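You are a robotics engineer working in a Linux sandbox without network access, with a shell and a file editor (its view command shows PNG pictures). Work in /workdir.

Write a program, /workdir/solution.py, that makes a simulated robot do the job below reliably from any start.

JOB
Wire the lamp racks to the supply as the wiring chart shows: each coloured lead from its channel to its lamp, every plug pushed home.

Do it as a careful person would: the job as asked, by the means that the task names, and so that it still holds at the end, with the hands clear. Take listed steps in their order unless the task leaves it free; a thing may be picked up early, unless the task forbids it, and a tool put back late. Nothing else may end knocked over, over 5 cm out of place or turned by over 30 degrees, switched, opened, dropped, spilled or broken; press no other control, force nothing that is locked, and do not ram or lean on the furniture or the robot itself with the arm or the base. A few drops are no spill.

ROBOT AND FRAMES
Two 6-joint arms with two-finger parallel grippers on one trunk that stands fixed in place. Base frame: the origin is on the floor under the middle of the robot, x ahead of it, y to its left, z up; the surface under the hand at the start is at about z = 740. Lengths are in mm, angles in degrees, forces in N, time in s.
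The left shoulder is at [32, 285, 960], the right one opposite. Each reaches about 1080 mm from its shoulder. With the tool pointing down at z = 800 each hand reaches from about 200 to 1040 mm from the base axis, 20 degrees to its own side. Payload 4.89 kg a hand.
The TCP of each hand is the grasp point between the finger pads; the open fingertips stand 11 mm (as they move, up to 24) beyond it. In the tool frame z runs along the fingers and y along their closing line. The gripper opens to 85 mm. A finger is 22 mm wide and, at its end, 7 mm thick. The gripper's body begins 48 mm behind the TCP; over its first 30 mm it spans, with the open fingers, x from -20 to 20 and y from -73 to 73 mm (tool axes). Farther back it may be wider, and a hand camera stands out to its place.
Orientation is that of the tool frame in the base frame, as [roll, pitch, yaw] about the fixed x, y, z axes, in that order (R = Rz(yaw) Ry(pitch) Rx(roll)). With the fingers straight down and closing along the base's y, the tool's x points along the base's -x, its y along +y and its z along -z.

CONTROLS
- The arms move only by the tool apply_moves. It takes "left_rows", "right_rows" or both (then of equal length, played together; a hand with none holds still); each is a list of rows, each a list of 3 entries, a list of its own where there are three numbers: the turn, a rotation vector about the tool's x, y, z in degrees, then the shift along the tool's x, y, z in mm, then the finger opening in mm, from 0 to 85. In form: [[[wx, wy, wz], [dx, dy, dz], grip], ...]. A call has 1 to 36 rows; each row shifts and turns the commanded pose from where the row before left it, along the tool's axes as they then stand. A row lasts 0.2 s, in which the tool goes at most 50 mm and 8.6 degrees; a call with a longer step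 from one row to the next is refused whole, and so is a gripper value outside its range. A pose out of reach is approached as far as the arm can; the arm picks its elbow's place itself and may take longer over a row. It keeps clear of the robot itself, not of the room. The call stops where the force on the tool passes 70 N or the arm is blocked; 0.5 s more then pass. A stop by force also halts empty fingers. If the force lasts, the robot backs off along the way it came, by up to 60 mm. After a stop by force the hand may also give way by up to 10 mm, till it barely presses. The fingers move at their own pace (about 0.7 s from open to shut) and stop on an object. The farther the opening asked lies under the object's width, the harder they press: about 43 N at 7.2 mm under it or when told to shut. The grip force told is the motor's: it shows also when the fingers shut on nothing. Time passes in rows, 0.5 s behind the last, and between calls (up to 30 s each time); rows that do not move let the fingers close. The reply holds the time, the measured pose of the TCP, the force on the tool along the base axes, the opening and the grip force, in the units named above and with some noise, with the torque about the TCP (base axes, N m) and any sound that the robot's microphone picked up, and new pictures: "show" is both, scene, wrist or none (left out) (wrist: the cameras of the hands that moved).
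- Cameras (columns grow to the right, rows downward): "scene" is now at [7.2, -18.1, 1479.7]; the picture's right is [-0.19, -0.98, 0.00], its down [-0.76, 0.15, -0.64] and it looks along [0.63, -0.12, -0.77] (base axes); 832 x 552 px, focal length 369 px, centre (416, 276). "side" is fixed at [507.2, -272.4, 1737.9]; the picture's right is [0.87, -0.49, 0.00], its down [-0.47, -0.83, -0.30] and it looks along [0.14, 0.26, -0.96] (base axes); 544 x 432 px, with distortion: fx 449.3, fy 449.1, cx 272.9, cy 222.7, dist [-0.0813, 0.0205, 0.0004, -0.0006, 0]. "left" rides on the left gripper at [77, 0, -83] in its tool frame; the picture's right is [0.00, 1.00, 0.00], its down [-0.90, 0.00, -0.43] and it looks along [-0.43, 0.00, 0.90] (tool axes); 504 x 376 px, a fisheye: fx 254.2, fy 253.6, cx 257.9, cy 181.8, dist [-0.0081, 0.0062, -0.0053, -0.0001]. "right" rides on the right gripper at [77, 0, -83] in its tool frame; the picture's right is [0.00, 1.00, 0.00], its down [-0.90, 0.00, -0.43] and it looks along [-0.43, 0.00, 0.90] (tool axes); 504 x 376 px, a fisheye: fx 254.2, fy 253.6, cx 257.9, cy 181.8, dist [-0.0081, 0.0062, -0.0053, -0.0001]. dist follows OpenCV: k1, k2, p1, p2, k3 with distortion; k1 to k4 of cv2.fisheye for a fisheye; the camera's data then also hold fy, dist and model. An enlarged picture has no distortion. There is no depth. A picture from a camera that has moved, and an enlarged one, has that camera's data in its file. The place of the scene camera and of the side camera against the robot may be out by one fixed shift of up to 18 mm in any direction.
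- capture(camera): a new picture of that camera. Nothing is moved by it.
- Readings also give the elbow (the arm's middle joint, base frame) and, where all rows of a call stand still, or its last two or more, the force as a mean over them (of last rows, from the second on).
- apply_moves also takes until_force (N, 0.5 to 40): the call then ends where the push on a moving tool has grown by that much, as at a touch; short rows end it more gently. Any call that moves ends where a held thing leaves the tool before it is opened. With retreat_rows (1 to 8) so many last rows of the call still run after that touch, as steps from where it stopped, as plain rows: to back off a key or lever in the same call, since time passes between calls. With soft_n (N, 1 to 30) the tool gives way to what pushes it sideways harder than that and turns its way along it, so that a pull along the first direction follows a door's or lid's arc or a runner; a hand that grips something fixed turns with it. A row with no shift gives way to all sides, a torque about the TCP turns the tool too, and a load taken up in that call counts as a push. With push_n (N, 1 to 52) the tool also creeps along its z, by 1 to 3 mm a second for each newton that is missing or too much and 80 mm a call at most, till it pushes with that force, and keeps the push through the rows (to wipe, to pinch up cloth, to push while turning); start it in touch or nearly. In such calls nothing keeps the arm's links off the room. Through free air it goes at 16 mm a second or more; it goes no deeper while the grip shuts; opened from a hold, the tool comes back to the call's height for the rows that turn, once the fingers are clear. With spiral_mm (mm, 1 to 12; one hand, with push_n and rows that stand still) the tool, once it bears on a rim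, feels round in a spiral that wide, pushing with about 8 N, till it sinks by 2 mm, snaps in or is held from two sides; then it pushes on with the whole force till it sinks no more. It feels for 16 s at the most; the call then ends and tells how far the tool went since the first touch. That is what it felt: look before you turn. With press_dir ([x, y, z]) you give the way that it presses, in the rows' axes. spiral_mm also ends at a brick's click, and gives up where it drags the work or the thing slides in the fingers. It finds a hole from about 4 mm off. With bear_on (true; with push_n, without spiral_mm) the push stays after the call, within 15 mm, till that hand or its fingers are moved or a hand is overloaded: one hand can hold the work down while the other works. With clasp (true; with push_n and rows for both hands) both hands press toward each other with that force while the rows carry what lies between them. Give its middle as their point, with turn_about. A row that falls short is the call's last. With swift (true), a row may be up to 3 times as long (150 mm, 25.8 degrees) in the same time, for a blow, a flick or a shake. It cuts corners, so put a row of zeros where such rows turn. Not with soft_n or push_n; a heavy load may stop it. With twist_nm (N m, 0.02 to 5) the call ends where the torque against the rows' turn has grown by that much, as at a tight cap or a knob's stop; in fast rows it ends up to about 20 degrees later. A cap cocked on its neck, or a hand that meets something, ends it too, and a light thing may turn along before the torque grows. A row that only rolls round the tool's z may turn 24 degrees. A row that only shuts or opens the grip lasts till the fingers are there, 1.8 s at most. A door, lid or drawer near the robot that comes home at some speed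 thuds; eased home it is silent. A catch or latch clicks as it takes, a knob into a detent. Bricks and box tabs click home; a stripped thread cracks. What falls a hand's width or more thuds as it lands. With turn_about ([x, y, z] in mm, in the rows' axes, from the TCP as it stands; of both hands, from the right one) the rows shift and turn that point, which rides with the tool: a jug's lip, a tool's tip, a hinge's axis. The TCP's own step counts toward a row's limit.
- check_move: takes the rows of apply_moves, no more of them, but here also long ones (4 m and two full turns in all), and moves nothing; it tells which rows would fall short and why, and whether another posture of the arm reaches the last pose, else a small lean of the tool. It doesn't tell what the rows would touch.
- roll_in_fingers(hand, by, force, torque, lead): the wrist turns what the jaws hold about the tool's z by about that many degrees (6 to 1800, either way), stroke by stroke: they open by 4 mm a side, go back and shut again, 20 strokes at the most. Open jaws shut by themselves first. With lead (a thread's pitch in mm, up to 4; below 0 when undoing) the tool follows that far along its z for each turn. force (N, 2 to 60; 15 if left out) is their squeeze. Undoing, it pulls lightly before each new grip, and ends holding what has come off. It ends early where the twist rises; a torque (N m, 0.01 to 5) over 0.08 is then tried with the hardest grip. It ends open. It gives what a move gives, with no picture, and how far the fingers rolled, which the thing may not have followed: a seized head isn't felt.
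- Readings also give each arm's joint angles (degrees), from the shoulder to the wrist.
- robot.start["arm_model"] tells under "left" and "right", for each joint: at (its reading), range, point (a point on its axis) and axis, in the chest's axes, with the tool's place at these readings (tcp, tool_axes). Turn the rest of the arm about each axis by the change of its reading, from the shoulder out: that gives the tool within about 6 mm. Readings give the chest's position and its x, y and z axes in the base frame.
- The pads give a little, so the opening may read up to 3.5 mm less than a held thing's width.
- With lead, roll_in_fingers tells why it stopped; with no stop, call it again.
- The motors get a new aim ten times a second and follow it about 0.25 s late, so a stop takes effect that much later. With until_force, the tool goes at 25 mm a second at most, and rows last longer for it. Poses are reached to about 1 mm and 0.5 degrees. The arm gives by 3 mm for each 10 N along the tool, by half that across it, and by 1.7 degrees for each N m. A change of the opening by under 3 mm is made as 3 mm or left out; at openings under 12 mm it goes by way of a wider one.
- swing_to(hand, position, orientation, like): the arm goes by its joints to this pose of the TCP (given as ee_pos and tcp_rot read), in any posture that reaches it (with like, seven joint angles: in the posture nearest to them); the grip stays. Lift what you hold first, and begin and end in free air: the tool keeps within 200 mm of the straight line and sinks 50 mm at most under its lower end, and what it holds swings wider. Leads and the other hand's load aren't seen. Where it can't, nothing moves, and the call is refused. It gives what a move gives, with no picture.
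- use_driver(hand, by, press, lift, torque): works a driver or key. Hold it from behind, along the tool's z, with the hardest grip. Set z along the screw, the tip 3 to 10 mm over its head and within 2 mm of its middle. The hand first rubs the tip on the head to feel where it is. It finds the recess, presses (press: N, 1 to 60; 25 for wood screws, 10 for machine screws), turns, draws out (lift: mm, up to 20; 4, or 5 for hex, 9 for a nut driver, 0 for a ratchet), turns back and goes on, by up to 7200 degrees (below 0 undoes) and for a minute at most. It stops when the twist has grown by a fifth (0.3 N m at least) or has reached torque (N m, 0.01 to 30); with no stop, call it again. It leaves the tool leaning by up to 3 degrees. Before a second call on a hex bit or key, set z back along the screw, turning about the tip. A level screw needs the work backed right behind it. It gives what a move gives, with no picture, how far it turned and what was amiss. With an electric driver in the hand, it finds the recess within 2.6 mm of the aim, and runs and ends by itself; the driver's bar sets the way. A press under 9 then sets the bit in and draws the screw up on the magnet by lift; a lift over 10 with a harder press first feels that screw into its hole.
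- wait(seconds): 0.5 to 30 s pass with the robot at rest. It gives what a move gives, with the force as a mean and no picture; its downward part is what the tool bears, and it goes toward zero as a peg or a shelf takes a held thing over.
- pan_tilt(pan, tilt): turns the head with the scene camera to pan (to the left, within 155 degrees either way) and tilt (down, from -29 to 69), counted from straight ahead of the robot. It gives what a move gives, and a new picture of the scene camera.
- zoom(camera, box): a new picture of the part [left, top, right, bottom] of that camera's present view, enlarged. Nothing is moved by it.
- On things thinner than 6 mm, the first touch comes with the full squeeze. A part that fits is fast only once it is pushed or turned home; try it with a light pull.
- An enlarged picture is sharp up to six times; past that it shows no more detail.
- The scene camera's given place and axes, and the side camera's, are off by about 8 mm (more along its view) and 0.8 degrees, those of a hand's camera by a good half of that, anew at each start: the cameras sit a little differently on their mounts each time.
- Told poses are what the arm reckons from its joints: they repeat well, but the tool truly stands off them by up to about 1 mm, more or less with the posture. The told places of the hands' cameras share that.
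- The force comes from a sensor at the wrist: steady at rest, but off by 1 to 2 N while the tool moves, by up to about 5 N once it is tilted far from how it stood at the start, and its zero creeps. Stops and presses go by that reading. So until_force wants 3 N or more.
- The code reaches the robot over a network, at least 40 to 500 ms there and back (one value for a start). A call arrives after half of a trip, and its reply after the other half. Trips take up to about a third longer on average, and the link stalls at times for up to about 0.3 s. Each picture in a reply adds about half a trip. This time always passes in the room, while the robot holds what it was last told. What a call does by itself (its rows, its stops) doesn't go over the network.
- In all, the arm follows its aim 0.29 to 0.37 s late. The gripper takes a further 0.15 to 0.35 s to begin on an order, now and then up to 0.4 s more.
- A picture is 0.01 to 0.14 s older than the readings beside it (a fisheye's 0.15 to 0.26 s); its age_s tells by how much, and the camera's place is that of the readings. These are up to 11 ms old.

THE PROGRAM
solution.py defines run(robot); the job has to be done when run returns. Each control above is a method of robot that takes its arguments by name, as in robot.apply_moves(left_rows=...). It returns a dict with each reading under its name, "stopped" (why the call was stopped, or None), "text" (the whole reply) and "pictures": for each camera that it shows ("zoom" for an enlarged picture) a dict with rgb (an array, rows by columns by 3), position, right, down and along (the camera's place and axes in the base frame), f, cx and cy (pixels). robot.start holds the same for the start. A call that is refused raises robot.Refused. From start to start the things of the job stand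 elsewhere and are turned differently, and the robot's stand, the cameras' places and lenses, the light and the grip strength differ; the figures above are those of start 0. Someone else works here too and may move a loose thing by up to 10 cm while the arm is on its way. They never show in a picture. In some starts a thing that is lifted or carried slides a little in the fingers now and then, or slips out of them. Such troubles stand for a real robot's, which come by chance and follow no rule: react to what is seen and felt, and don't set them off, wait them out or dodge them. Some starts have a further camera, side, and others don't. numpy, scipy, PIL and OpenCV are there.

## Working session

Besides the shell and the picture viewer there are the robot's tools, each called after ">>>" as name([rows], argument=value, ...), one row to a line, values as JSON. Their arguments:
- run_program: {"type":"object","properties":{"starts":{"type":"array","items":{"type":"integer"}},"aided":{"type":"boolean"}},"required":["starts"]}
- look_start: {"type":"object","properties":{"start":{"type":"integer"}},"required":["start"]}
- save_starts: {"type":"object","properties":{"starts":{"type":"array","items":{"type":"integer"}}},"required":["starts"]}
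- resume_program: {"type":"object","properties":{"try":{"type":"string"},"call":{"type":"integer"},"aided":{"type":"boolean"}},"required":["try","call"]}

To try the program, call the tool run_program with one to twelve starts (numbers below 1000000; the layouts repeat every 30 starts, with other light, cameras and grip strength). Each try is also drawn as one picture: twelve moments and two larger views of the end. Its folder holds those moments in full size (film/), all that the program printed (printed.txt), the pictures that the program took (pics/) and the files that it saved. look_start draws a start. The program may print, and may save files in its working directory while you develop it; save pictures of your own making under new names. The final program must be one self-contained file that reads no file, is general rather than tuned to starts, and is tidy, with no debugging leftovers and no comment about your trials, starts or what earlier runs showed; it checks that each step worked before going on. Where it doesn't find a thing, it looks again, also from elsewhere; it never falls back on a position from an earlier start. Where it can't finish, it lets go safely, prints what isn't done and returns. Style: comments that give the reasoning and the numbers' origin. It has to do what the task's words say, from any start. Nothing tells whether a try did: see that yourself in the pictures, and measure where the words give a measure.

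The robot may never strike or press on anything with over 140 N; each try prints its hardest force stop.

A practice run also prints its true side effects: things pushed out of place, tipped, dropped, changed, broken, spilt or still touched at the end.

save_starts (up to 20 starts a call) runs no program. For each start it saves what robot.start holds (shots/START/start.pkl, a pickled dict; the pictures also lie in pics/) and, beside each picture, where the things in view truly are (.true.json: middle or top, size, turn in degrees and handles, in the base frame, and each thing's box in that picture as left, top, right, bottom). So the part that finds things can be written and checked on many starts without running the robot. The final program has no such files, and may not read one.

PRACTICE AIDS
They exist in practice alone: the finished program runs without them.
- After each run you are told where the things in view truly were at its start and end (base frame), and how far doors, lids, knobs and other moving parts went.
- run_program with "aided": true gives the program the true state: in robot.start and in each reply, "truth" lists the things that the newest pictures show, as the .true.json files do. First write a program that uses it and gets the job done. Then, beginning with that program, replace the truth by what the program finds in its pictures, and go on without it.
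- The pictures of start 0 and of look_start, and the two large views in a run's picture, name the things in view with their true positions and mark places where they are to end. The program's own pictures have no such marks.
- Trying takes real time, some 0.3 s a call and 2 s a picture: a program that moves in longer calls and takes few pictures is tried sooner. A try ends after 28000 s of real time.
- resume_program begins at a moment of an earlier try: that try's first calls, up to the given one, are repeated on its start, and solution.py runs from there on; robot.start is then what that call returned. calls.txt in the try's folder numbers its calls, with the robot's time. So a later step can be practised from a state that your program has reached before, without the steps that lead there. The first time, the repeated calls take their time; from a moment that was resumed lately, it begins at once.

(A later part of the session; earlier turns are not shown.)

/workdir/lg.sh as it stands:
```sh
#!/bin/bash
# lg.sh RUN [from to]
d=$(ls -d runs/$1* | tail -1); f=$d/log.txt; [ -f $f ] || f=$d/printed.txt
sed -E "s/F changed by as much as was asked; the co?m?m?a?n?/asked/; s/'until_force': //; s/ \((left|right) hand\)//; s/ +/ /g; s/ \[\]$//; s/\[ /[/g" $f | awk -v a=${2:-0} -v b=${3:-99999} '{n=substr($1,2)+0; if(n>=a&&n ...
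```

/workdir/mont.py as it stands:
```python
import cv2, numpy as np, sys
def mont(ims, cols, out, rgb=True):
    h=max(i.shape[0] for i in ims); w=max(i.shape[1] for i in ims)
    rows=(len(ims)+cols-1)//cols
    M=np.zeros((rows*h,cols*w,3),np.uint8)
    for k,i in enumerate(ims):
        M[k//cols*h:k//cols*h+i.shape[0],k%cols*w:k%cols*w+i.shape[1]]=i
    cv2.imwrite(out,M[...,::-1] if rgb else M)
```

```bash
cd /workdir && python3 sm.py 030; W=170 ./lg.sh 030 190 260 | grep -v option
```

```text
030_start75 [425|1062s] sq (35.7, 36.3) []
    bluB@198:T bluB@215:+ blu3@235:+ gre4@255:+ greD@274:+ bla6@293:+ blaE@312:+ whi5@331:T whi5@344:+ whiF@363:Tuu whiF@381:+p
    gaps first 4:0.8 | last F:0.7 | n 22
[198|462s] ===== blue B
[201|470s] close [-62.6 86.3 46.4] 36.0
[201|470s] grips [] tows [0, 4, 4] tries 0
[201|470s] tow [-114.4 48.7 2. ] 36.0 0 15.0 0.0 by [-38.3 -32.1 0. ] -0.0 aside [-17.5 30.3 0. ]
[205|480s] touch 0.83 lean 0 run_in 0.0 cost 0.02
[208|487s] towed 2.3
[215|507s] ===== blue B
[218|514s] close [-90.4 56.4 6.4] 29.78 [1.0, 0.68]
[218|514s] grips [(0, 12, 0), (6, 12, -15), (6, 12, 15), (10, 12, -25)] tows [0, 4, 4] tries 0
[222|524s] touch 0.66 lean 12 run_in 0 cost 0.0
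[224|525s] down [-90.4 56.6 6.1] 29.73 0.48 1.0
[225|528s] grip 12.8 36.0
[229|543s] before [-3.1 0. 21.1] moved [0. 0.2 -0. ] 0.28 -0.63 0.79 hole [0. 0.3 -0.8] 0.93
[231|551s] move l [-21. 250.1 68.1] aim [-11.8 250.1 68.3] F [-4.1 -0.9 -1. ] op 12.8 ASTRAY {24.919999999999998} st 22: asked ['heard: snap']
[231|551s] pushed 24.92 [12.4 -0.5 0.2] [-4.1 -0.9 -1. ] True
[235|562s] ===== blue 3
[237|566s] close [-92.8 -4.8 6.4] -51.98 [1.0, 0.68]
[237|566s] grips [(0, 12, 0), (6, 12, -15), (6, 12, 15), (10, 12, -25)] tows [0, 4, 4] tries 0
[241|576s] touch 0.56 lean 12 run_in 0 cost 0.0
[243|577s] down [-92.7 -4.8 5.8] -51.99 0.16 0.95
[244|579s] grip 12.8 35.7
[248|588s] before [-3.2 0. 21.3] moved [-0.1 0.2 0.1] -0.23 -0.15 0.71 hole [0. 0.3 -0.6] 0.93
[250|596s] move l [-21.3 22. 68. ] aim [-11.9 22.1 68.2] F [-2.5 -0.9 -0.8] op 12.8 ASTRAY {25.27} st 23: asked ['heard: snap']
[250|596s] pushed 25.27 [13. -0. 0.] [-2.5 -0.9 -0.8] True
[253|610s] move l [-203.1 590.6 276.1] aim [-200.5 590.1 280. ] F [0.2 -0.8 -0.5] op 19.6 ASTRAY {}
[255|612s] ===== green 4
[257|616s] close [-109.9 -144.6 6.4] -30.73 [1.0, 0.68]
[257|616s] grips [(0, 12, 0), (6, 12, -15), (6, 12, 15), (10, 12, -25)] tows [0, 4, 4] tries 0
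```

```bash
cd /workdir && python3 build.py resume 029_start73 577; W=170 ./lg.sh 029 560 620 | grep -v option
```

```text
state of call 576 of [27, 48, 70, 99, 122, 141, 159, 182, 209, 232, 248, 261, 288, 309, 332, 349, 367, 383, 400, 409, 419, 433, 443, 462, 485, 495, 521, 546, 576, 585, 593, 601, 611, 621, 631, 643, 655, 667, 681, 695, 716, 734, 747, 760, 778, 791, 808, 826, 839, 859]
1510 lines
[560|1357s] close [-116.7 246.6 6.5] 47.9 [1.0, 0.68]
[560|1357s] grips [(7, 12, 15), (13, 12, 0), (14, 12, 25), (17, 22, 15)] tows [46, 47, 48] tries 5
[564|1366s] touch 1.48 lean 12 run_in 0 cost 13.2
[566|1368s] down [-116.7 246.7 5.9] 47.91 -1.1 0.53
[566|1368s] down again [-112.7 246.5 6.3] 45.08 -0.04 0.68
[568|1371s] grip 12.9 25.7
[572|1382s] before [-3.3 0. 21.9] moved [0. 0. 0.1] 0.49 -0.76 0.71 hole [0. 0.2 -0.8] 0.94
[574|1389s] move l [-22.6 195.2 68.5] aim [-14.7 195.1 68.7] F [-0.6 0.7 -0.6] op 12.9 ASTRAY {17.919999999999998} st 21: asked ['heard: snap']
[574|1389s] pushed 17.92 [13.5 0.5 0.2] [-0.6 0.7 -0.6] True
[577|1402s] move l [-454.3 538.6 275.5] aim [-451.9 539.5 280. ] F [0.2 0.1 -0.6] op 19.9 ASTRAY {}
[581|1408s] ===== black 6
[583|1412s] close [-14.3 -278.6 6.5] -61.23 [0.71, 0.63]
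[583|1412s] grips [] tows [] tries 4
[585|1414s] close [-16.4 -275.4 6.4] -63.62 [0.95, 0.63]
[585|1414s] grips [] tows [] tries 4
[589|1421s] ===== black 6
[591|1425s] close [-15. -277.7 6.5] -62.28 [0.84, 0.63]
[591|1425s] grips [] tows [] tries 5
[593|1427s] close [-15. -276.7 6.5] -61.94 [0.87, 0.61]
[593|1427s] grips [] tows [] tries 5
[597|1434s] ===== black 6
[599|1438s] close [-14.9 -277.7 6.5] -62.22 [0.84, 0.63]
[599|1438s] grips [] tows [] tries 6
[601|1440s] close [-15.8 -275.9 6.5] -62.3 [0.92, 0.63]
[601|1440s] grips [] tows [] tries 6
[607|1450s] ===== black 6
[609|1455s] close [-14.5 -278.3 6.5] -61.42 [0.74, 0.63]
[609|1455s] grips [] tows [] tries 7
[611|1457s] close [-16.4 -275.5 6.5] -63.47 [0.84, 0.63]
[611|1457s] grips [] tows [] tries 7
[617|1467s] ===== black 6
[619|1471s] close [-14.5 -278.3 6.5] -61.78 [0.79, 0.66]
[619|1471s] grips [] tows [] tries 8
```

>>> resume_program(try="029_start73", call=576)

```text
start 73: the program ran to its end; ended at 2139 s after 298 calls; force stops 4, the hardest at 104 N; side effects: none; picture: runs/031_start73/film.png
truly, at the start (base frame, mm): red lead middle [657.0, 81.0, 743.0]; red plug middle [734.0, 165.0, 746.0], turned -62.0 degrees; red plug middle [768.0, 121.0, 746.0], turned -57.0 degrees; yellow lead middle [633.0, 241.0, 743.0]; yellow plug middle [741.0, 285.0, 746.0], turned -82.0 degrees; yellow plug middle [748.0, 229.0, 746.0], turned -82.0 degrees; blue lead middle [666.0, 32.0, 745.0]; blue plug middle [787.0, 26.0, 746.0], turned -100.0 degrees; blue plug middle [764.0, -9.0, 746.0], turned -98.0 degrees; green lead middle [650.0, -226.0, 743.0]; green plug middle [749.0, -165.0, 746.0], turned -73.0 degrees; green plug middle [764.0, -219.0, 747.0], turned -72.0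 degrees; white lead middle [724.0, -83.0, 743.0]; white plug middle [840.0, -87.0, 746.0], turned -106.0 degrees; white plug middle [824.0, -141.0, 746.0], turned -106.0 degrees; black lead middle [722.0, -246.0, 744.0]
truly, at the end (base frame, mm): red lead middle [787.0, 158.0, 766.0]; red plug middle [866.0, 285.0, 788.0], turned -89.0 degrees; red plug middle [866.0, 90.0, 788.0], turned -87.0 degrees; yellow lead middle [759.0, 109.0, 766.0]; yellow plug middle [866.0, 175.0, 788.0], turned -90.0 degrees; yellow plug middle [866.0, 46.0, 788.0], turned -90.0 degrees; blue lead middle [779.0, 129.0, 767.0]; blue plug middle [866.0, 230.0, 788.0], turned -90.0 degrees; blue plug middle [866.0, 2.0, 788.0], turned -90.0 degrees; green lead middle [765.0, -132.0, 763.0]; green plug middle [866.0, -42.0, 788.0], turned -89.0 degrees; green plug middle [866.0, -215.0, 788.0], turned -90.0 degrees; white lead middle [780.0, -194.0, 765.0]; white plug middle [866.0, -86.0, 788.0], turned -91.0 degrees; white plug middle [866.0, -325.0, 788.0], turned -90.0 degrees; black lead middle [785.0, -185.0, 770.0]
[]
```

```bash
cd /workdir && python3 sm.py 031; W=200 ./lg.sh 031 576 880 | grep -v option | head -150
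```

```text
031_start73 [875|2139s] sq (25.5, 26.0) []
    bla6@582: bla6@590:?? bla6@598:TffK bla6@615:Th bla6@624:Th bla6@633:Th bla6@644:TfK bla6@661:TffK bla6@676:+ppp redA@735:+ red1@754:ra-P bluB@783:+ blu3@802:-P yel2@829:+ yelC@848:r+
    gaps first A:inf B:inf C:inf 1:inf 2:inf 3:inf 5:1.1 D:0.8 | last 5:0.5 F:0.5 | n 33
[582|1399s] ===== black 6
[584|1403s] close [-15.5 -277.5 6.5] -63.17 [0.82, 0.55]
[584|1403s] grips [] tows [] tries 4
[586|1409s] close [-16.2 -277.1 6.5] 116.07 [0.66, 0.63]
[586|1409s] grips [] tows [] tries 4
[590|1415s] ===== black 6
[592|1420s] close
[592|1420s] grips [] tows [] tries 1
[594|1422s] close
[594|1422s] grips [] tows [] tries 1
[598|1430s] ===== black 6
[600|1434s] close [-14.9 -278.2 6.5] -62.35 [0.79, 0.58]
[600|1434s] grips [] tows [] tries 5
[602|1440s] close [-15.7 -276.9 6.5] -68.93 [0.66, 0.66]
[602|1440s] grips [] tows [74, 75, 78] tries 5
[602|1440s] tow [-86.7 -177.3 2. ] -20.93 0 27.7 115.0 by [-103.4 -37.6 0. ] 0.0 aside [-17.5 -30.3 0. ]
[606|1451s] touch -0.26 lean 0 run_in 0.0 cost 83.5
[609|1458s] move r [-139.2 -195.9 25.2] aim [-190.5 -214.7 26.6] F [1.1 -1. -0.3] op 3.5 ASTRAY {7.0} st 14: asked
[611|1461s] move r [-147. -214.3 25.8] aim [-156.2 -226. 24.3] F [4.5 -0.6 1.5] op 7.7 ASTRAY {7.0} st 7: asked
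[611|1461s] forked
[611|1461s] towed 7.7
[615|1475s] ===== black 6
[617|1479s] close [-31.9 -262.3 6.5] -60.9 [0.76, 0.53]
[617|1479s] grips [] tows [32, 66, 67] tries 1
[617|1479s] tow [-59.1 -215.7 2. ] -24.9 22 27.7 0.0 by [-85.5 -31.1 0. ] 0.0 aside [-17.5 -30.3 0. ]
[620|1486s] move r [-67.5 -211.7 55.2] aim [-67.9 -211.6 32.9] F [-0.8 -1.1 2.2] op 27.6 ASTRAY {5} st 9: asked
[620|1486s] touch 29.33 lean 22 run_in 0.0 cost 31.61
[620|1486s] towed 27.6
[624|1497s] ===== black 6
[626|1501s] close [-32. -262.3 6.5] -60.9 [0.82, 0.58]
[626|1501s] grips [] tows [28, 63, 64] tries 2
[626|1501s] tow [-59. -215.5 2. ] -24.9 22 27.7 0.0 by [-112. 0. 0.] 0.0 aside [-17.5 -30.3 0. ]
[629|1508s] move r [-67.4 -211.7 54.4] aim [-67.8 -211.5 32.9] F [-1.7 -1. 2.1] op 27.3 ASTRAY {5} st 9: asked
[629|1508s] touch 28.53 lean 22 run_in 0.0 cost 27.61
[629|1508s] towed 27.3
[633|1520s] ===== black 6
[635|1523s] close [-32. -262.5 6.5] -61.28 [0.68, 0.55]
[635|1523s] grips [] tows [28, 65, 66] tries 3
[635|1523s] tow [-58.7 -215.6 2. ] -25.28 22 27.7 0.0 by [-89.3 -32.5 0. ] 0.0 aside [-17.5 -30.3 0. ]
[638|1530s] move r [-67.9 -211.2 54.2] aim [-67.5 -211.5 32.9] F [-1.4 -1.1 2.9] op 27.6 ASTRAY {5} st 9: asked
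[638|1530s] touch 28.33 lean 22 run_in 0.0 cost 27.61
[638|1530s] towed 27.6
[644|1544s] ===== black 6
[646|1548s] close [-31.7 -262.7 6.5] -61.73 [0.82, 0.58]
[646|1548s] grips [] tows [65, 65, 68] tries 4
[646|1548s] tow [-97.6 -186.5 2. ] -21.73 22 27.0 111.0 by [-50.6 -42.4 0. ] 0.0 aside [-17.5 -30.3 0. ]
[650|1559s] touch -0.37 lean 22 run_in 0.0 cost 75.51
[653|1564s] move r [-110.2 -188.3 29.3] aim [-157.4 -225.4 29. ] F [4.1 -1.5 1.8] op 3.1 ASTRAY {7.0} st 4: asked
[655|1568s] forked
[655|1568s] towed 6.6
[661|1584s] ===== black 6
[663|1588s] close [-34. -270.5 6.5] -58.49 [0.89, 0.66]
[663|1588s] grips [] tows [30, 32, 33] tries 5
[663|1588s] tow [-62.7 -224.7 2. ] -24.49 22 27.7 0.0 by [-103.4 -37.6 0. ] 0.0 aside [-17.5 -30.3 0. ]
[667|1599s] touch -0.37 lean 22 run_in 0.0 cost 32.62
[670|1607s] move r [-148.7 -248.8 29.4] aim [-175.1 -258.1 28.8] F [3.7 -0.8 1.1] op 2.8 ASTRAY {7.0} st 20: asked
[672|1610s] move r [-150.3 -252.9 29.2] aim [-166.1 -278.7 28.8] F [5.2 0.9 1.1] op 5.6 ASTRAY {7.0} st 4: asked
[672|1610s] forked
[672|1610s] towed 5.6
[673|1612s] move r [-147.5 -250.1 30.5] aim [-150.3 -252.9 29.2] F [9.6 6.9 1.6] op 29.7 ASTRAY {}
[676|1624s] ===== black 6
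[678|1629s] close [-124.2 -317.4 6.5] -90.45 [0.82, 0.68]
[678|1629s] grips [(0, 12, 0), (6, 12, -15), (6, 12, 15), (10, 12, 25)] tows [1, 8, 13] tries 0
[682|1638s] touch 0.16 lean 12 run_in 0 cost 0.0
[684|1640s] down [-124.1 -317.3 6.9] -90.49 -2.4 0.87
[685|1642s] grip 12.9 25.5
[689|1658s] before [-3.6 0. 19.7] moved [-0. -0.2 -0.3] 0.73 1.0 0.79 hole [0. 0.3 -0.1] 0.93
[691|1665s] move r [-21.2 -109.3 66.8] aim [-14.5 -109.5 66.9] F [-1. -1.2 0. ] op 12.9 ASTRAY {18.27} st 20: asked ['heard: snap']
[691|1665s] pushed 18.27 [13.1 -0.1 -0.2] [-1. -1.2 0. ] True
[694|1679s] move r [-451. -497.8 272.9] aim [-450. -498.2 279.9] F [1. -0.5 -0.5] op 19.6 ASTRAY {}
[696|1682s] check A inf 0 0 0.0 hole 0.94
[696|1682s] check B inf 2 0 0.05 hole 0.93
[696|1682s] check C inf 0 1 0.11 hole 0.93
[698|1686s] check 1 inf 0 0 0.0 hole 0.94
[698|1686s] check 2 inf 0 0 0.0 hole 0.95
[698|1686s] check 3 inf 0 0 0.0 hole 0.95
[701|1696s] check 4 -0.06 0 3 1.0 hole 0.52
[701|1696s] check 5 1.12 1 0 1.0 hole -0.05
[701|1696s] press [9.2 0.2 0. ] 1.1 -0.08 1.0
[706|1710s] move r [-40. -65.1 61.8] aim [-14. -66. 62.6] F [-4.1 -1.4 1.3] op 8.0 ASTRAY {40} st 19: asked
[706|1710s] pressed [-40. -65.1 61.8] [-4.1 -1.4 1.3] False
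[710|1723s] check D 0.83 0 1 1.0 hole 0.5
[710|1723s] press [9.6 0.1 -0. ] 0.28 1.45 1.0
[715|1737s] move r [-40.2 -194.1 62.3] aim [-13.7 -195. 62.6] F [-3.9 -1.1 2.6] op 8.0 ASTRAY {40} st 17: asked
[715|1737s] pressed [-40.2 -194.1 62.3] [-3.9 -1.1 2.6] False
[719|1750s] check 4 0.17 0 3 1.0 hole 0.52
[719|1750s] check 5 0.39 -1 0 0.97 hole -0.01
[719|1750s] check 6 -0.08 1 2 1.0 hole 0.46
[721|1754s] check D 0.15 -1 3 1.0 hole 0.54
[721|1754s] check E -0.1 -1 2 1.0 hole 0.47
[721|1754s] check F 1.02 -3 0 1.0 hole 0.02
[721|1754s] press [9.2 -0.3 0.1] -2.61 0.13 1.0
[726|1769s] move r [-40.3 -304. 63.7] aim [-14. -305. 62.6] F [-3.3 -0.2 0.8] op 8.0 ASTRAY {40} st 17: asked
[726|1769s] pressed [-40.3 -304. 63.7] [-3.3 -0.2 0.8] False
[730|1782s] check 4 -0.03 0 2 1.0 hole 0.5
[730|1782s] check 5 0.49 -1 0 1.0 hole -0.01
[730|1782s] check 6 -0.15 1 2 1.0 hole 0.46
[732|1786s] check D 0.2 -1 2 1.0 hole 0.53
[732|1786s] check E -0.15 -1 2 1.0 hole 0.46
[732|1786s] check F 0.65 -1 -2 1.0 hole -0.12
[735|1795s] ===== red A
[737|1798s] close [-33.2 246.8 6.5] 26.61 [1.0, 0.68]
[737|1798s] grips [(10, 22, 0), (12, 12, 0), (19, 22, -15), (25, 22, 0)] tows [27, 34, 58] tries 0
[741|1808s] touch 1.54 lean 22 run_in 0 cost 10.0
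[743|1809s] down [-33.2 246.9 6.3] 26.84 0.36 1.0
[744|1812s] grip 12.9 26.0
[748|1822s] before [-3.5 0. 24.4] moved [-0. 0.1 -0.1] 0.73 -0.09 0.79 hole [0. 0.3 -0.3] 0.86
[750|1829s] move l [-26.7 305.4 69.1] aim [-18.9 305.2 69.6] F [-1.2 -0. 0.5] op 12.9 ASTRAY {17.99} st 21: asked ['heard: snap']
[750|1829s] pushed 17.99 [13.4 -1.3 -1.2] [-1.2 -0. 0.5] True
[754|1841s] ===== red 1
[756|1844s] close [-52.2 198.7 6.5] -10.68 [1.0, 0.71]
[756|1844s] grips [(40, 12, 15), (56, 22, 15), (65, 12, 0), (66, 12, 15)] tows [263, 270, 348] tries 0
[760|1854s] touch 1.58 lean 12 run_in 15 cost 40.4
[763|1857s] down [-52.9 198.7 9.1] -10.74 2.44 0.58
[763|1857s] down again [-61.9 199.1 6.1] -19.24 -0.36 0.97
[765|1862s] grip 12.9 25.6
[769|1873s] before [-8.7 0. 24.3] moved [-8.5 -0.1 -1.1] 0.46 0.38 0.82 hole [0. 0.3 -0.6] 0.94
[771|1881s] move l [-21.6 110.3 70.1] aim [-11.7 110.4 71.1] F [-1.1 -0.6 -2.8] op 12.9 ASTRAY {18.13} st 18: asked
[771|1881s] pushed 18.13 [10.6 -0.7 -1.9] [-1.1 -0.6 -2.8] False
[773|1882s] before [-0.2 -0.1 23.5] moved [-0.6 0.1 0.3] 0.1 -0.09 0.82 hole [0. -4. -5.1] 0.5
[773|1882s] stalled [6.7 0.3 -0.4]
[775|1886s] press [6.4 0.2 -0.2] -0.26 -0.55 1.0
[779|1897s] move l [-40.3 109.6 63.9] aim [-16.1 110.7 64.8] F [-4.7 1.1 1.6] op 8.0 ASTRAY {40} st 21: asked ['heard: snap']
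[779|1897s] pressed [-40.3 109.6 63.9] [-4.7 1.1 1.6] True
[783|1910s] ===== blue B
[785|1913s] close [-68.8 235.3 6.4] 34.93 [1.0, 0.68]
[785|1913s] grips [(0, 12, 0), (6, 12, -15), (6, 12, 15), (10, 12, -25)] tows [0, 4, 4] tries 0
[789|1922s] touch 1.38 lean 12 run_in 0 cost 0.0
[791|1924s] down [-68.6 235.1 6.4] 35.17 -0.36 0.97
[792|1926s] grip 12.9 25.7
[796|1935s] before [-3.2 0. 21.6] moved [-0.1 0. -0. ] 0.25 -0.61 0.79 hole [0. 0.4 -1.2] 0.94
[798|1942s] move l [-22.5 250.3 68.2] aim [-14.4 250.4 68.5] F [-0.9 0.1 0.1] op 12.9 ASTRAY {18.2} st 21: asked ['heard: snap']
[798|1942s] pushed 18.2 [12.4 -0.1 -0.8] [-0.9 0.1 0.1] True
[802|1954s] ===== blue 3
[804|1957s] close [-23.9 179.5 6.5] 15.6 [1.0, 0.68]
[804|1957s] grips [(10, 22, 0), (12, 12, 0), (16, 22, -15), (18, 12, -15)] tows [6, 7, 8] tries 0
[808|1967s] touch 1.74 lean 22 run_in 0 cost 10.0
[810|1968s] down [-23.9 179.6 6.5] 15.7 0.22 0.96
[811|1971s] grip 12.9 25.8
[815|1985s] before [-3.7 0. 24.3] moved [-0.2 0.1 0. ] 0.25 -0.38 0.76 hole [0. 0.1 0. ] 0.85
[817|1992s] move l [-29.3 22.2 68.6] aim [-19. 22.1 69.3] F [2.1 -0.3 0. ] op 12.9 ASTRAY {18.06} st 17: asked
[817|1992s] pushed 18.06 [11.2 -0.2 -0.2] [2.1 -0.3 0. ] False
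[819|1993s] before [-3.5 0.1 24.2] moved [-0.1 0. 0.3] 0.34 0.83 0.76 hole [0. -3.8 -5.1] 0.53
[819|1993s] stalled [6.9 0.3 0.4]
[821|1996s] press [8.9 0.2 -0. ] 0.22 2.8 0.92
[825|2006s] move l [-40.3 21.9 61.4] aim [-14.3 22. 62.6] F [-4.3 0.8 -1.7] op 8.0 ASTRAY {40} st 19: asked ['heard: snap']
[825|2006s] pressed [-40.3 21.9 61.4] [-4.3 0.8 -1.7] True
[829|2019s] ===== yellow 2
[831|2022s] close [-186.1 220.7 6.5] -29.94 [1.0, 0.68]
[831|2022s] grips [(0, 12, 0), (6, 12, -15), (6, 12, 15), (10, 12, -25)] tows [0, 4, 4] tries 0
```

```bash
cd /workdir && grep -n "move" runs/031_start73/log.txt | grep -v "asked" | cut -c1-220 | head -20; ls runs/031_start73; grep -n -i "stop\|force" runs/031_start73/calls.txt | head; sed -n '570,582p' runs/031_start73/calls.txt; sed -n '570,582p' runs/029_start73/calls.txt
```

```text
76:[673|1612s]    move r [-147.5 -250.1   30.5] aim [-150.3 -252.9   29.2] F [9.6 6.9 1.6] op 29.7 ASTRAY {}  []
85:[689|1658s] before [-3.6  0.  19.7] moved [-0.  -0.2 -0.3] 0.73 1.0 0.79 hole [ 0.   0.3 -0.1] 0.93
88:[694|1679s]    move r [-451.  -497.8  272.9] aim [-450.  -498.2  279.9] F [ 1.  -0.5 -0.5] op 19.6 ASTRAY {}  []
132:[748|1822s] before [-3.5  0.  24.4] moved [-0.   0.1 -0.1] 0.73 -0.09 0.79 hole [ 0.   0.3 -0.3] 0.86
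148:[769|1873s] before [-8.7  0.  24.3] moved [-8.5 -0.1 -1.1] 0.46 0.38 0.82 hole [ 0.   0.3 -0.6] 0.94
151:[773|1882s] before [-0.2 -0.1 23.5] moved [-0.6  0.1  0.3] 0.1 -0.09 0.82 hole [ 0.  -4.  -5.1] 0.5
167:[796|1935s] before [-3.2  0.  21.6] moved [-0.1  0.  -0. ] 0.25 -0.61 0.79 hole [ 0.   0.4 -1.2] 0.94
180:[815|1985s] before [-3.7  0.  24.3] moved [-0.2  0.1  0. ] 0.25 -0.38 0.76 hole [0.  0.1 0. ] 0.85
183:[819|1993s] before [-3.5  0.1 24.2] moved [-0.1  0.   0.3] 0.34 0.83 0.76 hole [ 0.  -3.8 -5.1] 0.53
197:[842|2051s] before [-3.5  0.  21.7] moved [-0.1  0.1 -0.1] -0.04 0.68 0.74 hole [ 0.   0.2 -0.1] 0.93
208:[862|2102s] before [-4.1  0.  22.3] moved [-0.2  0.   0.1] 0.61 -0.29 0.76 hole [ 0.   0.2 -0.8] 0.93
calls.txt
film
film.png
log.txt
pics
printed.txt
solution.py
states.pkl
views.pkl
570 1371.0 s apply_moves
571 1374.2 s apply_moves
572 1374.4 s zoom
573 1376.3 s apply_moves
574 1378.7 s apply_moves
575 1381.0 s apply_moves
576 1389.1 s apply_moves
577 1392.6 s apply_moves
578 1396.0 s apply_moves
579 1396.2 s zoom
580 1398.8 s apply_moves
581 1399.0 s zoom
582 1403.1 s apply_moves
570 1378.3 s apply_moves
571 1381.5 s apply_moves
572 1381.7 s zoom
573 1383.6 s apply_moves
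574 1388.8 s apply_moves
575 1390.6 s apply_moves
576 1398.8 s apply_moves
577 1402.0 s apply_moves
578 1405.5 s apply_moves
579 1405.7 s zoom
580 1408.1 s apply_moves
581 1408.3 s zoom
582 1412.3 s apply_moves
```

View /workdir/runs/031_start73/film.png

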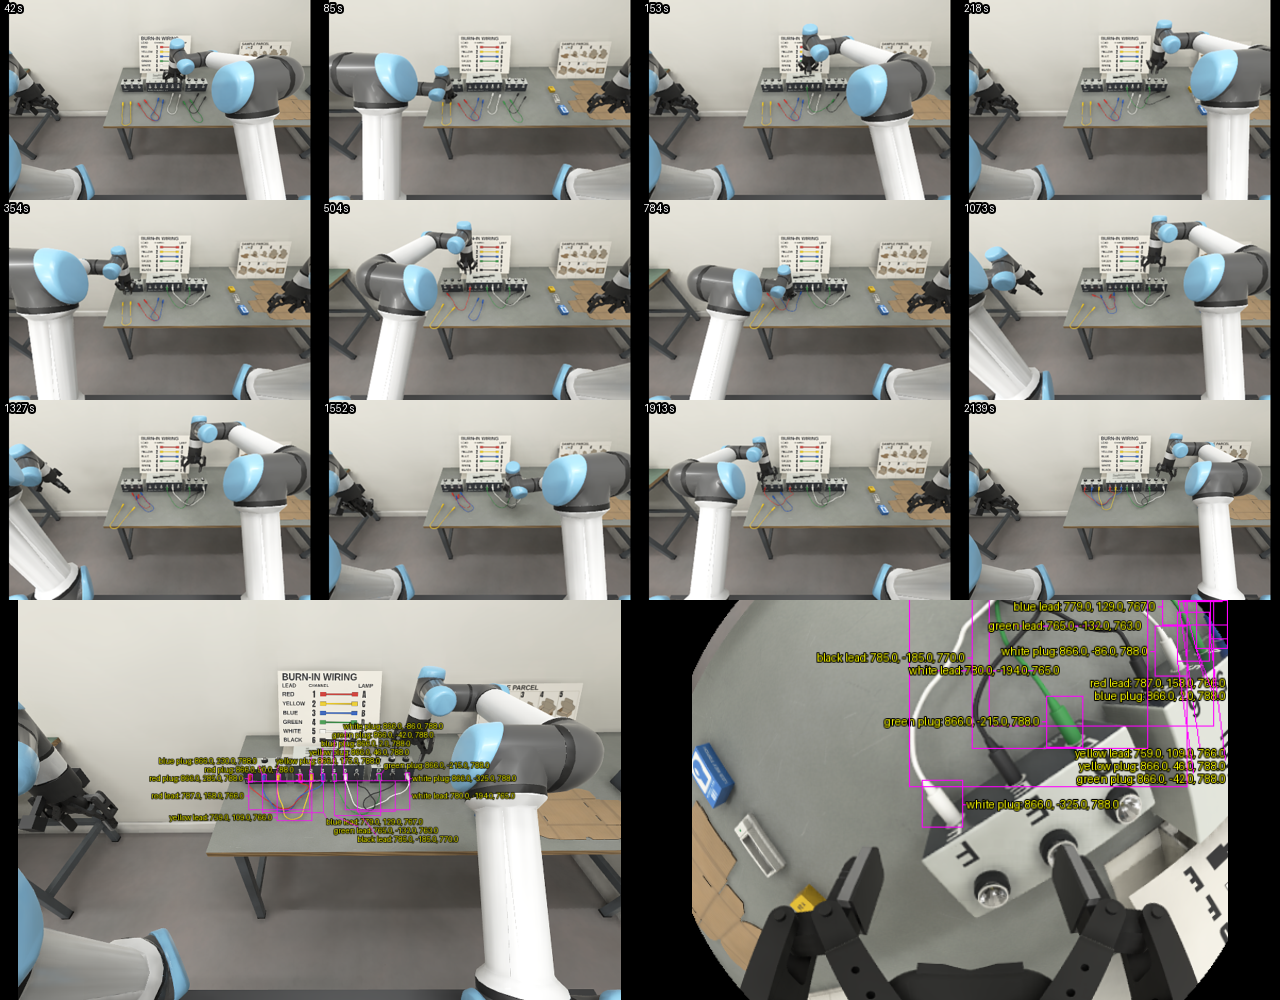

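```bash
cd /workdir && python3 sm.py 021 025 | grep -v "gaps first" | cut -c1-260; python3 show.py 031 close 582 604
```

```text
021_start33 [343|819s] sq (41.2, 42.3) All twelve plugs are home.
    gre4@31:+ greD@50:+ bla6@73:+ blaE@92:r+ whiF@117:T whiF@134:r+ whi5@155:r+ yel2@176:+ yelC@195:+ red1@214:r+ redA@234:+ bluB@253:TffK bluB@268:+ blu3@287:Tuu blu3@304:T blu3@317:+
021_start37 [373|917s] sq (31.7, 35.1) All twelve plugs are home.
    redA@33:+ red1@53:+ bluB@75:+ blu3@95:+ yel2@117:+ yelC@137:+ gre4@157:+ greD@176:ra+ whiF@198:+ whi5@217:T whi5@230:ra+ blaE@252:h bla6@261:r-P blaE@290:TffK blaE@305:+ppp
021_start38 [301|723s] sq (34.4, 35.5) All twelve plugs are home.
    yel2@29:+ yelC@49:+ redA@71:r+ red1@92:+ bluB@114:h blu3@128:+ bluB@148:r+ gre4@170:+ greD@189:+ whiF@208:-P whi5@235:+ bla6@254:r+ blaE@274:+
021_start42 [313|760s] sq (34.3, 35.2) All twelve plugs are home.
    gre4@29:+ greD@48:+ bla6@71:+ blaE@90:+ whiF@113:r+ whi5@134:ra+ blu3@156:+ bluB@175:+ yel2@194:+ yelC@213:+ redA@232:r-p red1@261:+f+p
021_start44 [304|730s] sq (40.2, 41.2) All twelve plugs are home.
    yel2@29:+u yelC@51:+ red1@73:+u redA@95:Tuu redA@112:+ bluB@134:r+u blu3@158:+ gre4@178:+ greD@197:+ whiF@216:+ whi5@235:+ bla6@254:r+uf blaE@277:+
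021_start48 [327|794s] sq (33.0, 34.2) All twelve plugs are home.
    yel2@31:+ yelC@51:+ redA@73:ra redA@91:+ red1@111:+ bluB@133:+ blu3@153:+ gre4@173:r+ greD@194:+ whiF@213:+ whi5@232:T whi5@245:r+ bla6@266:+ blaE@285:TffK blaE@300:+
021_start49 [334|759s] sq (28.5, 29.6) All twelve plugs are home.
    gre4@31:+ greD@50:+ bla6@73:+ blaE@92:+ whiF@115:+ whi5@134:T whi5@147:+ redA@167:+ red1@186:T red1@199:r+ bluB@220:+ blu3@239:TffK blu3@254:-P yel2@281:-P yelC@308:+
021_start50 [405|972s] sq (39.2, 40.6) All twelve plugs are home.
    bluB@33:+ blu3@53:+ yel2@75:+ yelC@95:+ redA@117:r+ red1@139:ra+ gre4@161:+ greD@180:+ bla6@199:+ blaE@218:+ whiF@237:a+ whi5@261:TffK whi5@276:TffK whi5@293:TfoK bla6@318:TffKu bla6@335:h bla6@345:T bla6@358:+ whi5@377:r+
021_start51 [354|850s] sq (42.4, 43.6) All twelve plugs are home.
    bla6@33:+ blaE@52:+ whiF@75:+ whi5@94:+ yel2@117:+ yelC@137:+ gre4@159:r red1@176:+ redA@196:+ bluB@218:+ blu3@238:+ greD@258:r gre4@270:T gre4@283:+ greD@302:h greD@312:T greD@325:ra+
021_start53 [402|1010s] sq (36.3, 37.4) All twelve plugs are home.
    gre4@33:+ greD@52:+ bla6@75:--P blaE@108:+ yel2@131:+ yelC@151:+ redA@173:+ red1@193:r+ whi5@216:r+ whiF@237:TffK whiF@252:T bluB@268:+ blu3@287:a+ whiF@312:?T whiF@327:ra whiF@341:TffK whiF@356:r+p
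021_start55 [307|717s] sq (35.2, 36.6) All twelve plugs are home.
    yel2@29:+ yelC@49:+ red1@71:r+ redA@92:r+ bluB@116:+ blu3@136:+ gre4@156:+ greD@175:+ whiF@194:+ whi5@213:+u bla6@234:-p blaE@261:++
021_start59 [389|864s] sq (43.7, 44.5) All twelve plugs are home.
    gre4@31:+ greD@50:+ whiF@73:+ whi5@92:+u bla6@117:+ blaE@136:+ yel2@156:+ yelC@175:+ redA@194:+ red1@213:r+ blu3@234:+ bluB@253:T bluB@266:Tuuuuuu bluB@291:? bluB@297:?T bluB@312:Tuuuuuuuuuu bluB@344:+up
025_start60 [322|840s] sq (28.3, 29.3) All twelve plugs are home.
    yel2@31:+ yelC@51:+ redA@73:-P red1@101:T red1@114:+ blu3@136:+ bluB@156:T bluB@169:+ gre4@189:+ greD@208:+ bla6@227:+ blaE@246:-P whiF@273:r+ whi5@294:r+
025_start61 [309|726s] sq (42.5, 43.3) All twelve plugs are home.
    yel2@33:+ yelC@53:+ redA@75:+ red1@95:+ bluB@117:r+ blu3@139:T blu3@152:+ gre4@172:+ greD@191:+ bla6@210:+ blaE@229:+ whiF@248:+ whi5@267:T whi5@280:+u
025_start62 [305|752s] sq (31.2, 32.4) All twelve plugs are home.
    yel2@31:-P yelC@59:+ red1@81:+ redA@101:+ bluB@123:+ blu3@143:+ gre4@163:r+ greD@183:+ whiF@202:+ whi5@221:+ bla6@240:r+ blaE@261:+p
025_start64 [373|874s] sq (37.1, 38.5) All twelve plugs are home.
    yel2@33:+ yelC@53:+ redA@75:+ red1@95:T red1@108:ra red1@122:ra red1@136:TffK bluB@154:r+ red1@175:+ blu3@194:T blu3@207:+ gre4@227:+ greD@246:+ bla6@265:+ blaE@284:+ whi5@303:+ whiF@322:h whiF@331:T whiF@344:r+
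025_start67 [321|796s] sq (39.5, 40.5) All twelve plugs are home.
    redA@31:-P red1@59:+ bluB@81:+ blu3@101:+ yel2@123:+u yelC@145:+ gre4@165:+u greD@186:ra greD@200:+ whiF@219:+u whi5@240:T whi5@253:ra+ blaE@275:+ bla6@294:+
025_start73 [349|862s] sq (25.4, 26.3) All twelve plugs are home.
    yel2@33:+ yelC@53:+ red1@75:-P redA@103:+ bluB@125:+ blu3@145:-P gre4@173:+ greD@192:r-P whiF@221:+ whi5@240:+ bla6@259:T bla6@272:+ blaE@291:T blaE@304:r+p
025_start75 [320|808s] sq (35.4, 36.2) All twelve plugs are home.
    yel2@33:+ yelC@53:+ red1@75:+ redA@95:h redA@105:T redA@118:r+ bluB@141:+ blu3@161:+ gre4@181:+ greD@200:+ bla6@219:+ blaE@238:+ whi5@257:+ whiF@276:TffKu whiF@293:+
025_start76 [351|859s] sq (44.1, 45.2) All twelve plugs are home.
    yel2@31:+ yelC@51:+ redA@73:+ red1@93:+ bluB@115:+ blu3@135:h blu3@145:T blu3@158:r+ bla6@180:+ blaE@199:+ greD@218:+ whiF@237:rafuuu gre4@264:r+ whi5@285:r+ whiF@306:af-Puuuu
025_start80 [416|952s] sq (31.1, 32.4) All twelve plugs are home.
    bluB@33:+ blu3@53:+ yel2@75:+ yelC@95:+ redA@117:r+ red1@139:ra red1@152:TffK red1@170:r-P gre4@200:+ greD@219:-P whiF@246:a+ whi5@266:T whi5@279:+ bla6@298:r-pPp blaE@361:r+upp
025_start82 [472|1224s] sq (31.4, 32.1) All twelve plugs are home.
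    gre4@33:+ greD@52:+ bla6@75:+ blaE@94:+ whi5@117:+ whiF@136:Th whiF@145:T whiF@158:TffK whiF@176:TffK whiF@195:T yel2@212:+ yelC@231:+ redA@254:r+ red1@274:T red1@287:a+ bluB@311:r+ blu3@331:r+ whiF@355:T whiF@370:Th whiF@382:T whiF@397:T whiF@410:r+pp
025_start84 [351|798s] sq (34.2, 35.2) All twelve plugs are home.
    yel2@31:+uf yelC@53:+u red1@77:-P redA@105:h redA@114:T redA@127:+ bluB@149:-P blu3@177:T blu3@190:+ gre4@210:+uf greD@231:+ whiF@250:+ whi5@269:+ bla6@288:ra+ blaE@310:a blaE@322:r+
025_start89 [334|858s] sq (28.1, 29.3) All twelve plugs are home.
    gre4@33:+ greD@52:+ whiF@75:-P whi5@102:-P bla6@133:+ blaE@152:+ yel2@172:+ yelC@191:-P redA@218:+ red1@237:h red1@248:T red1@261:+ bluB@280:-P blu3@307:r+
runs/031_start73 6
```

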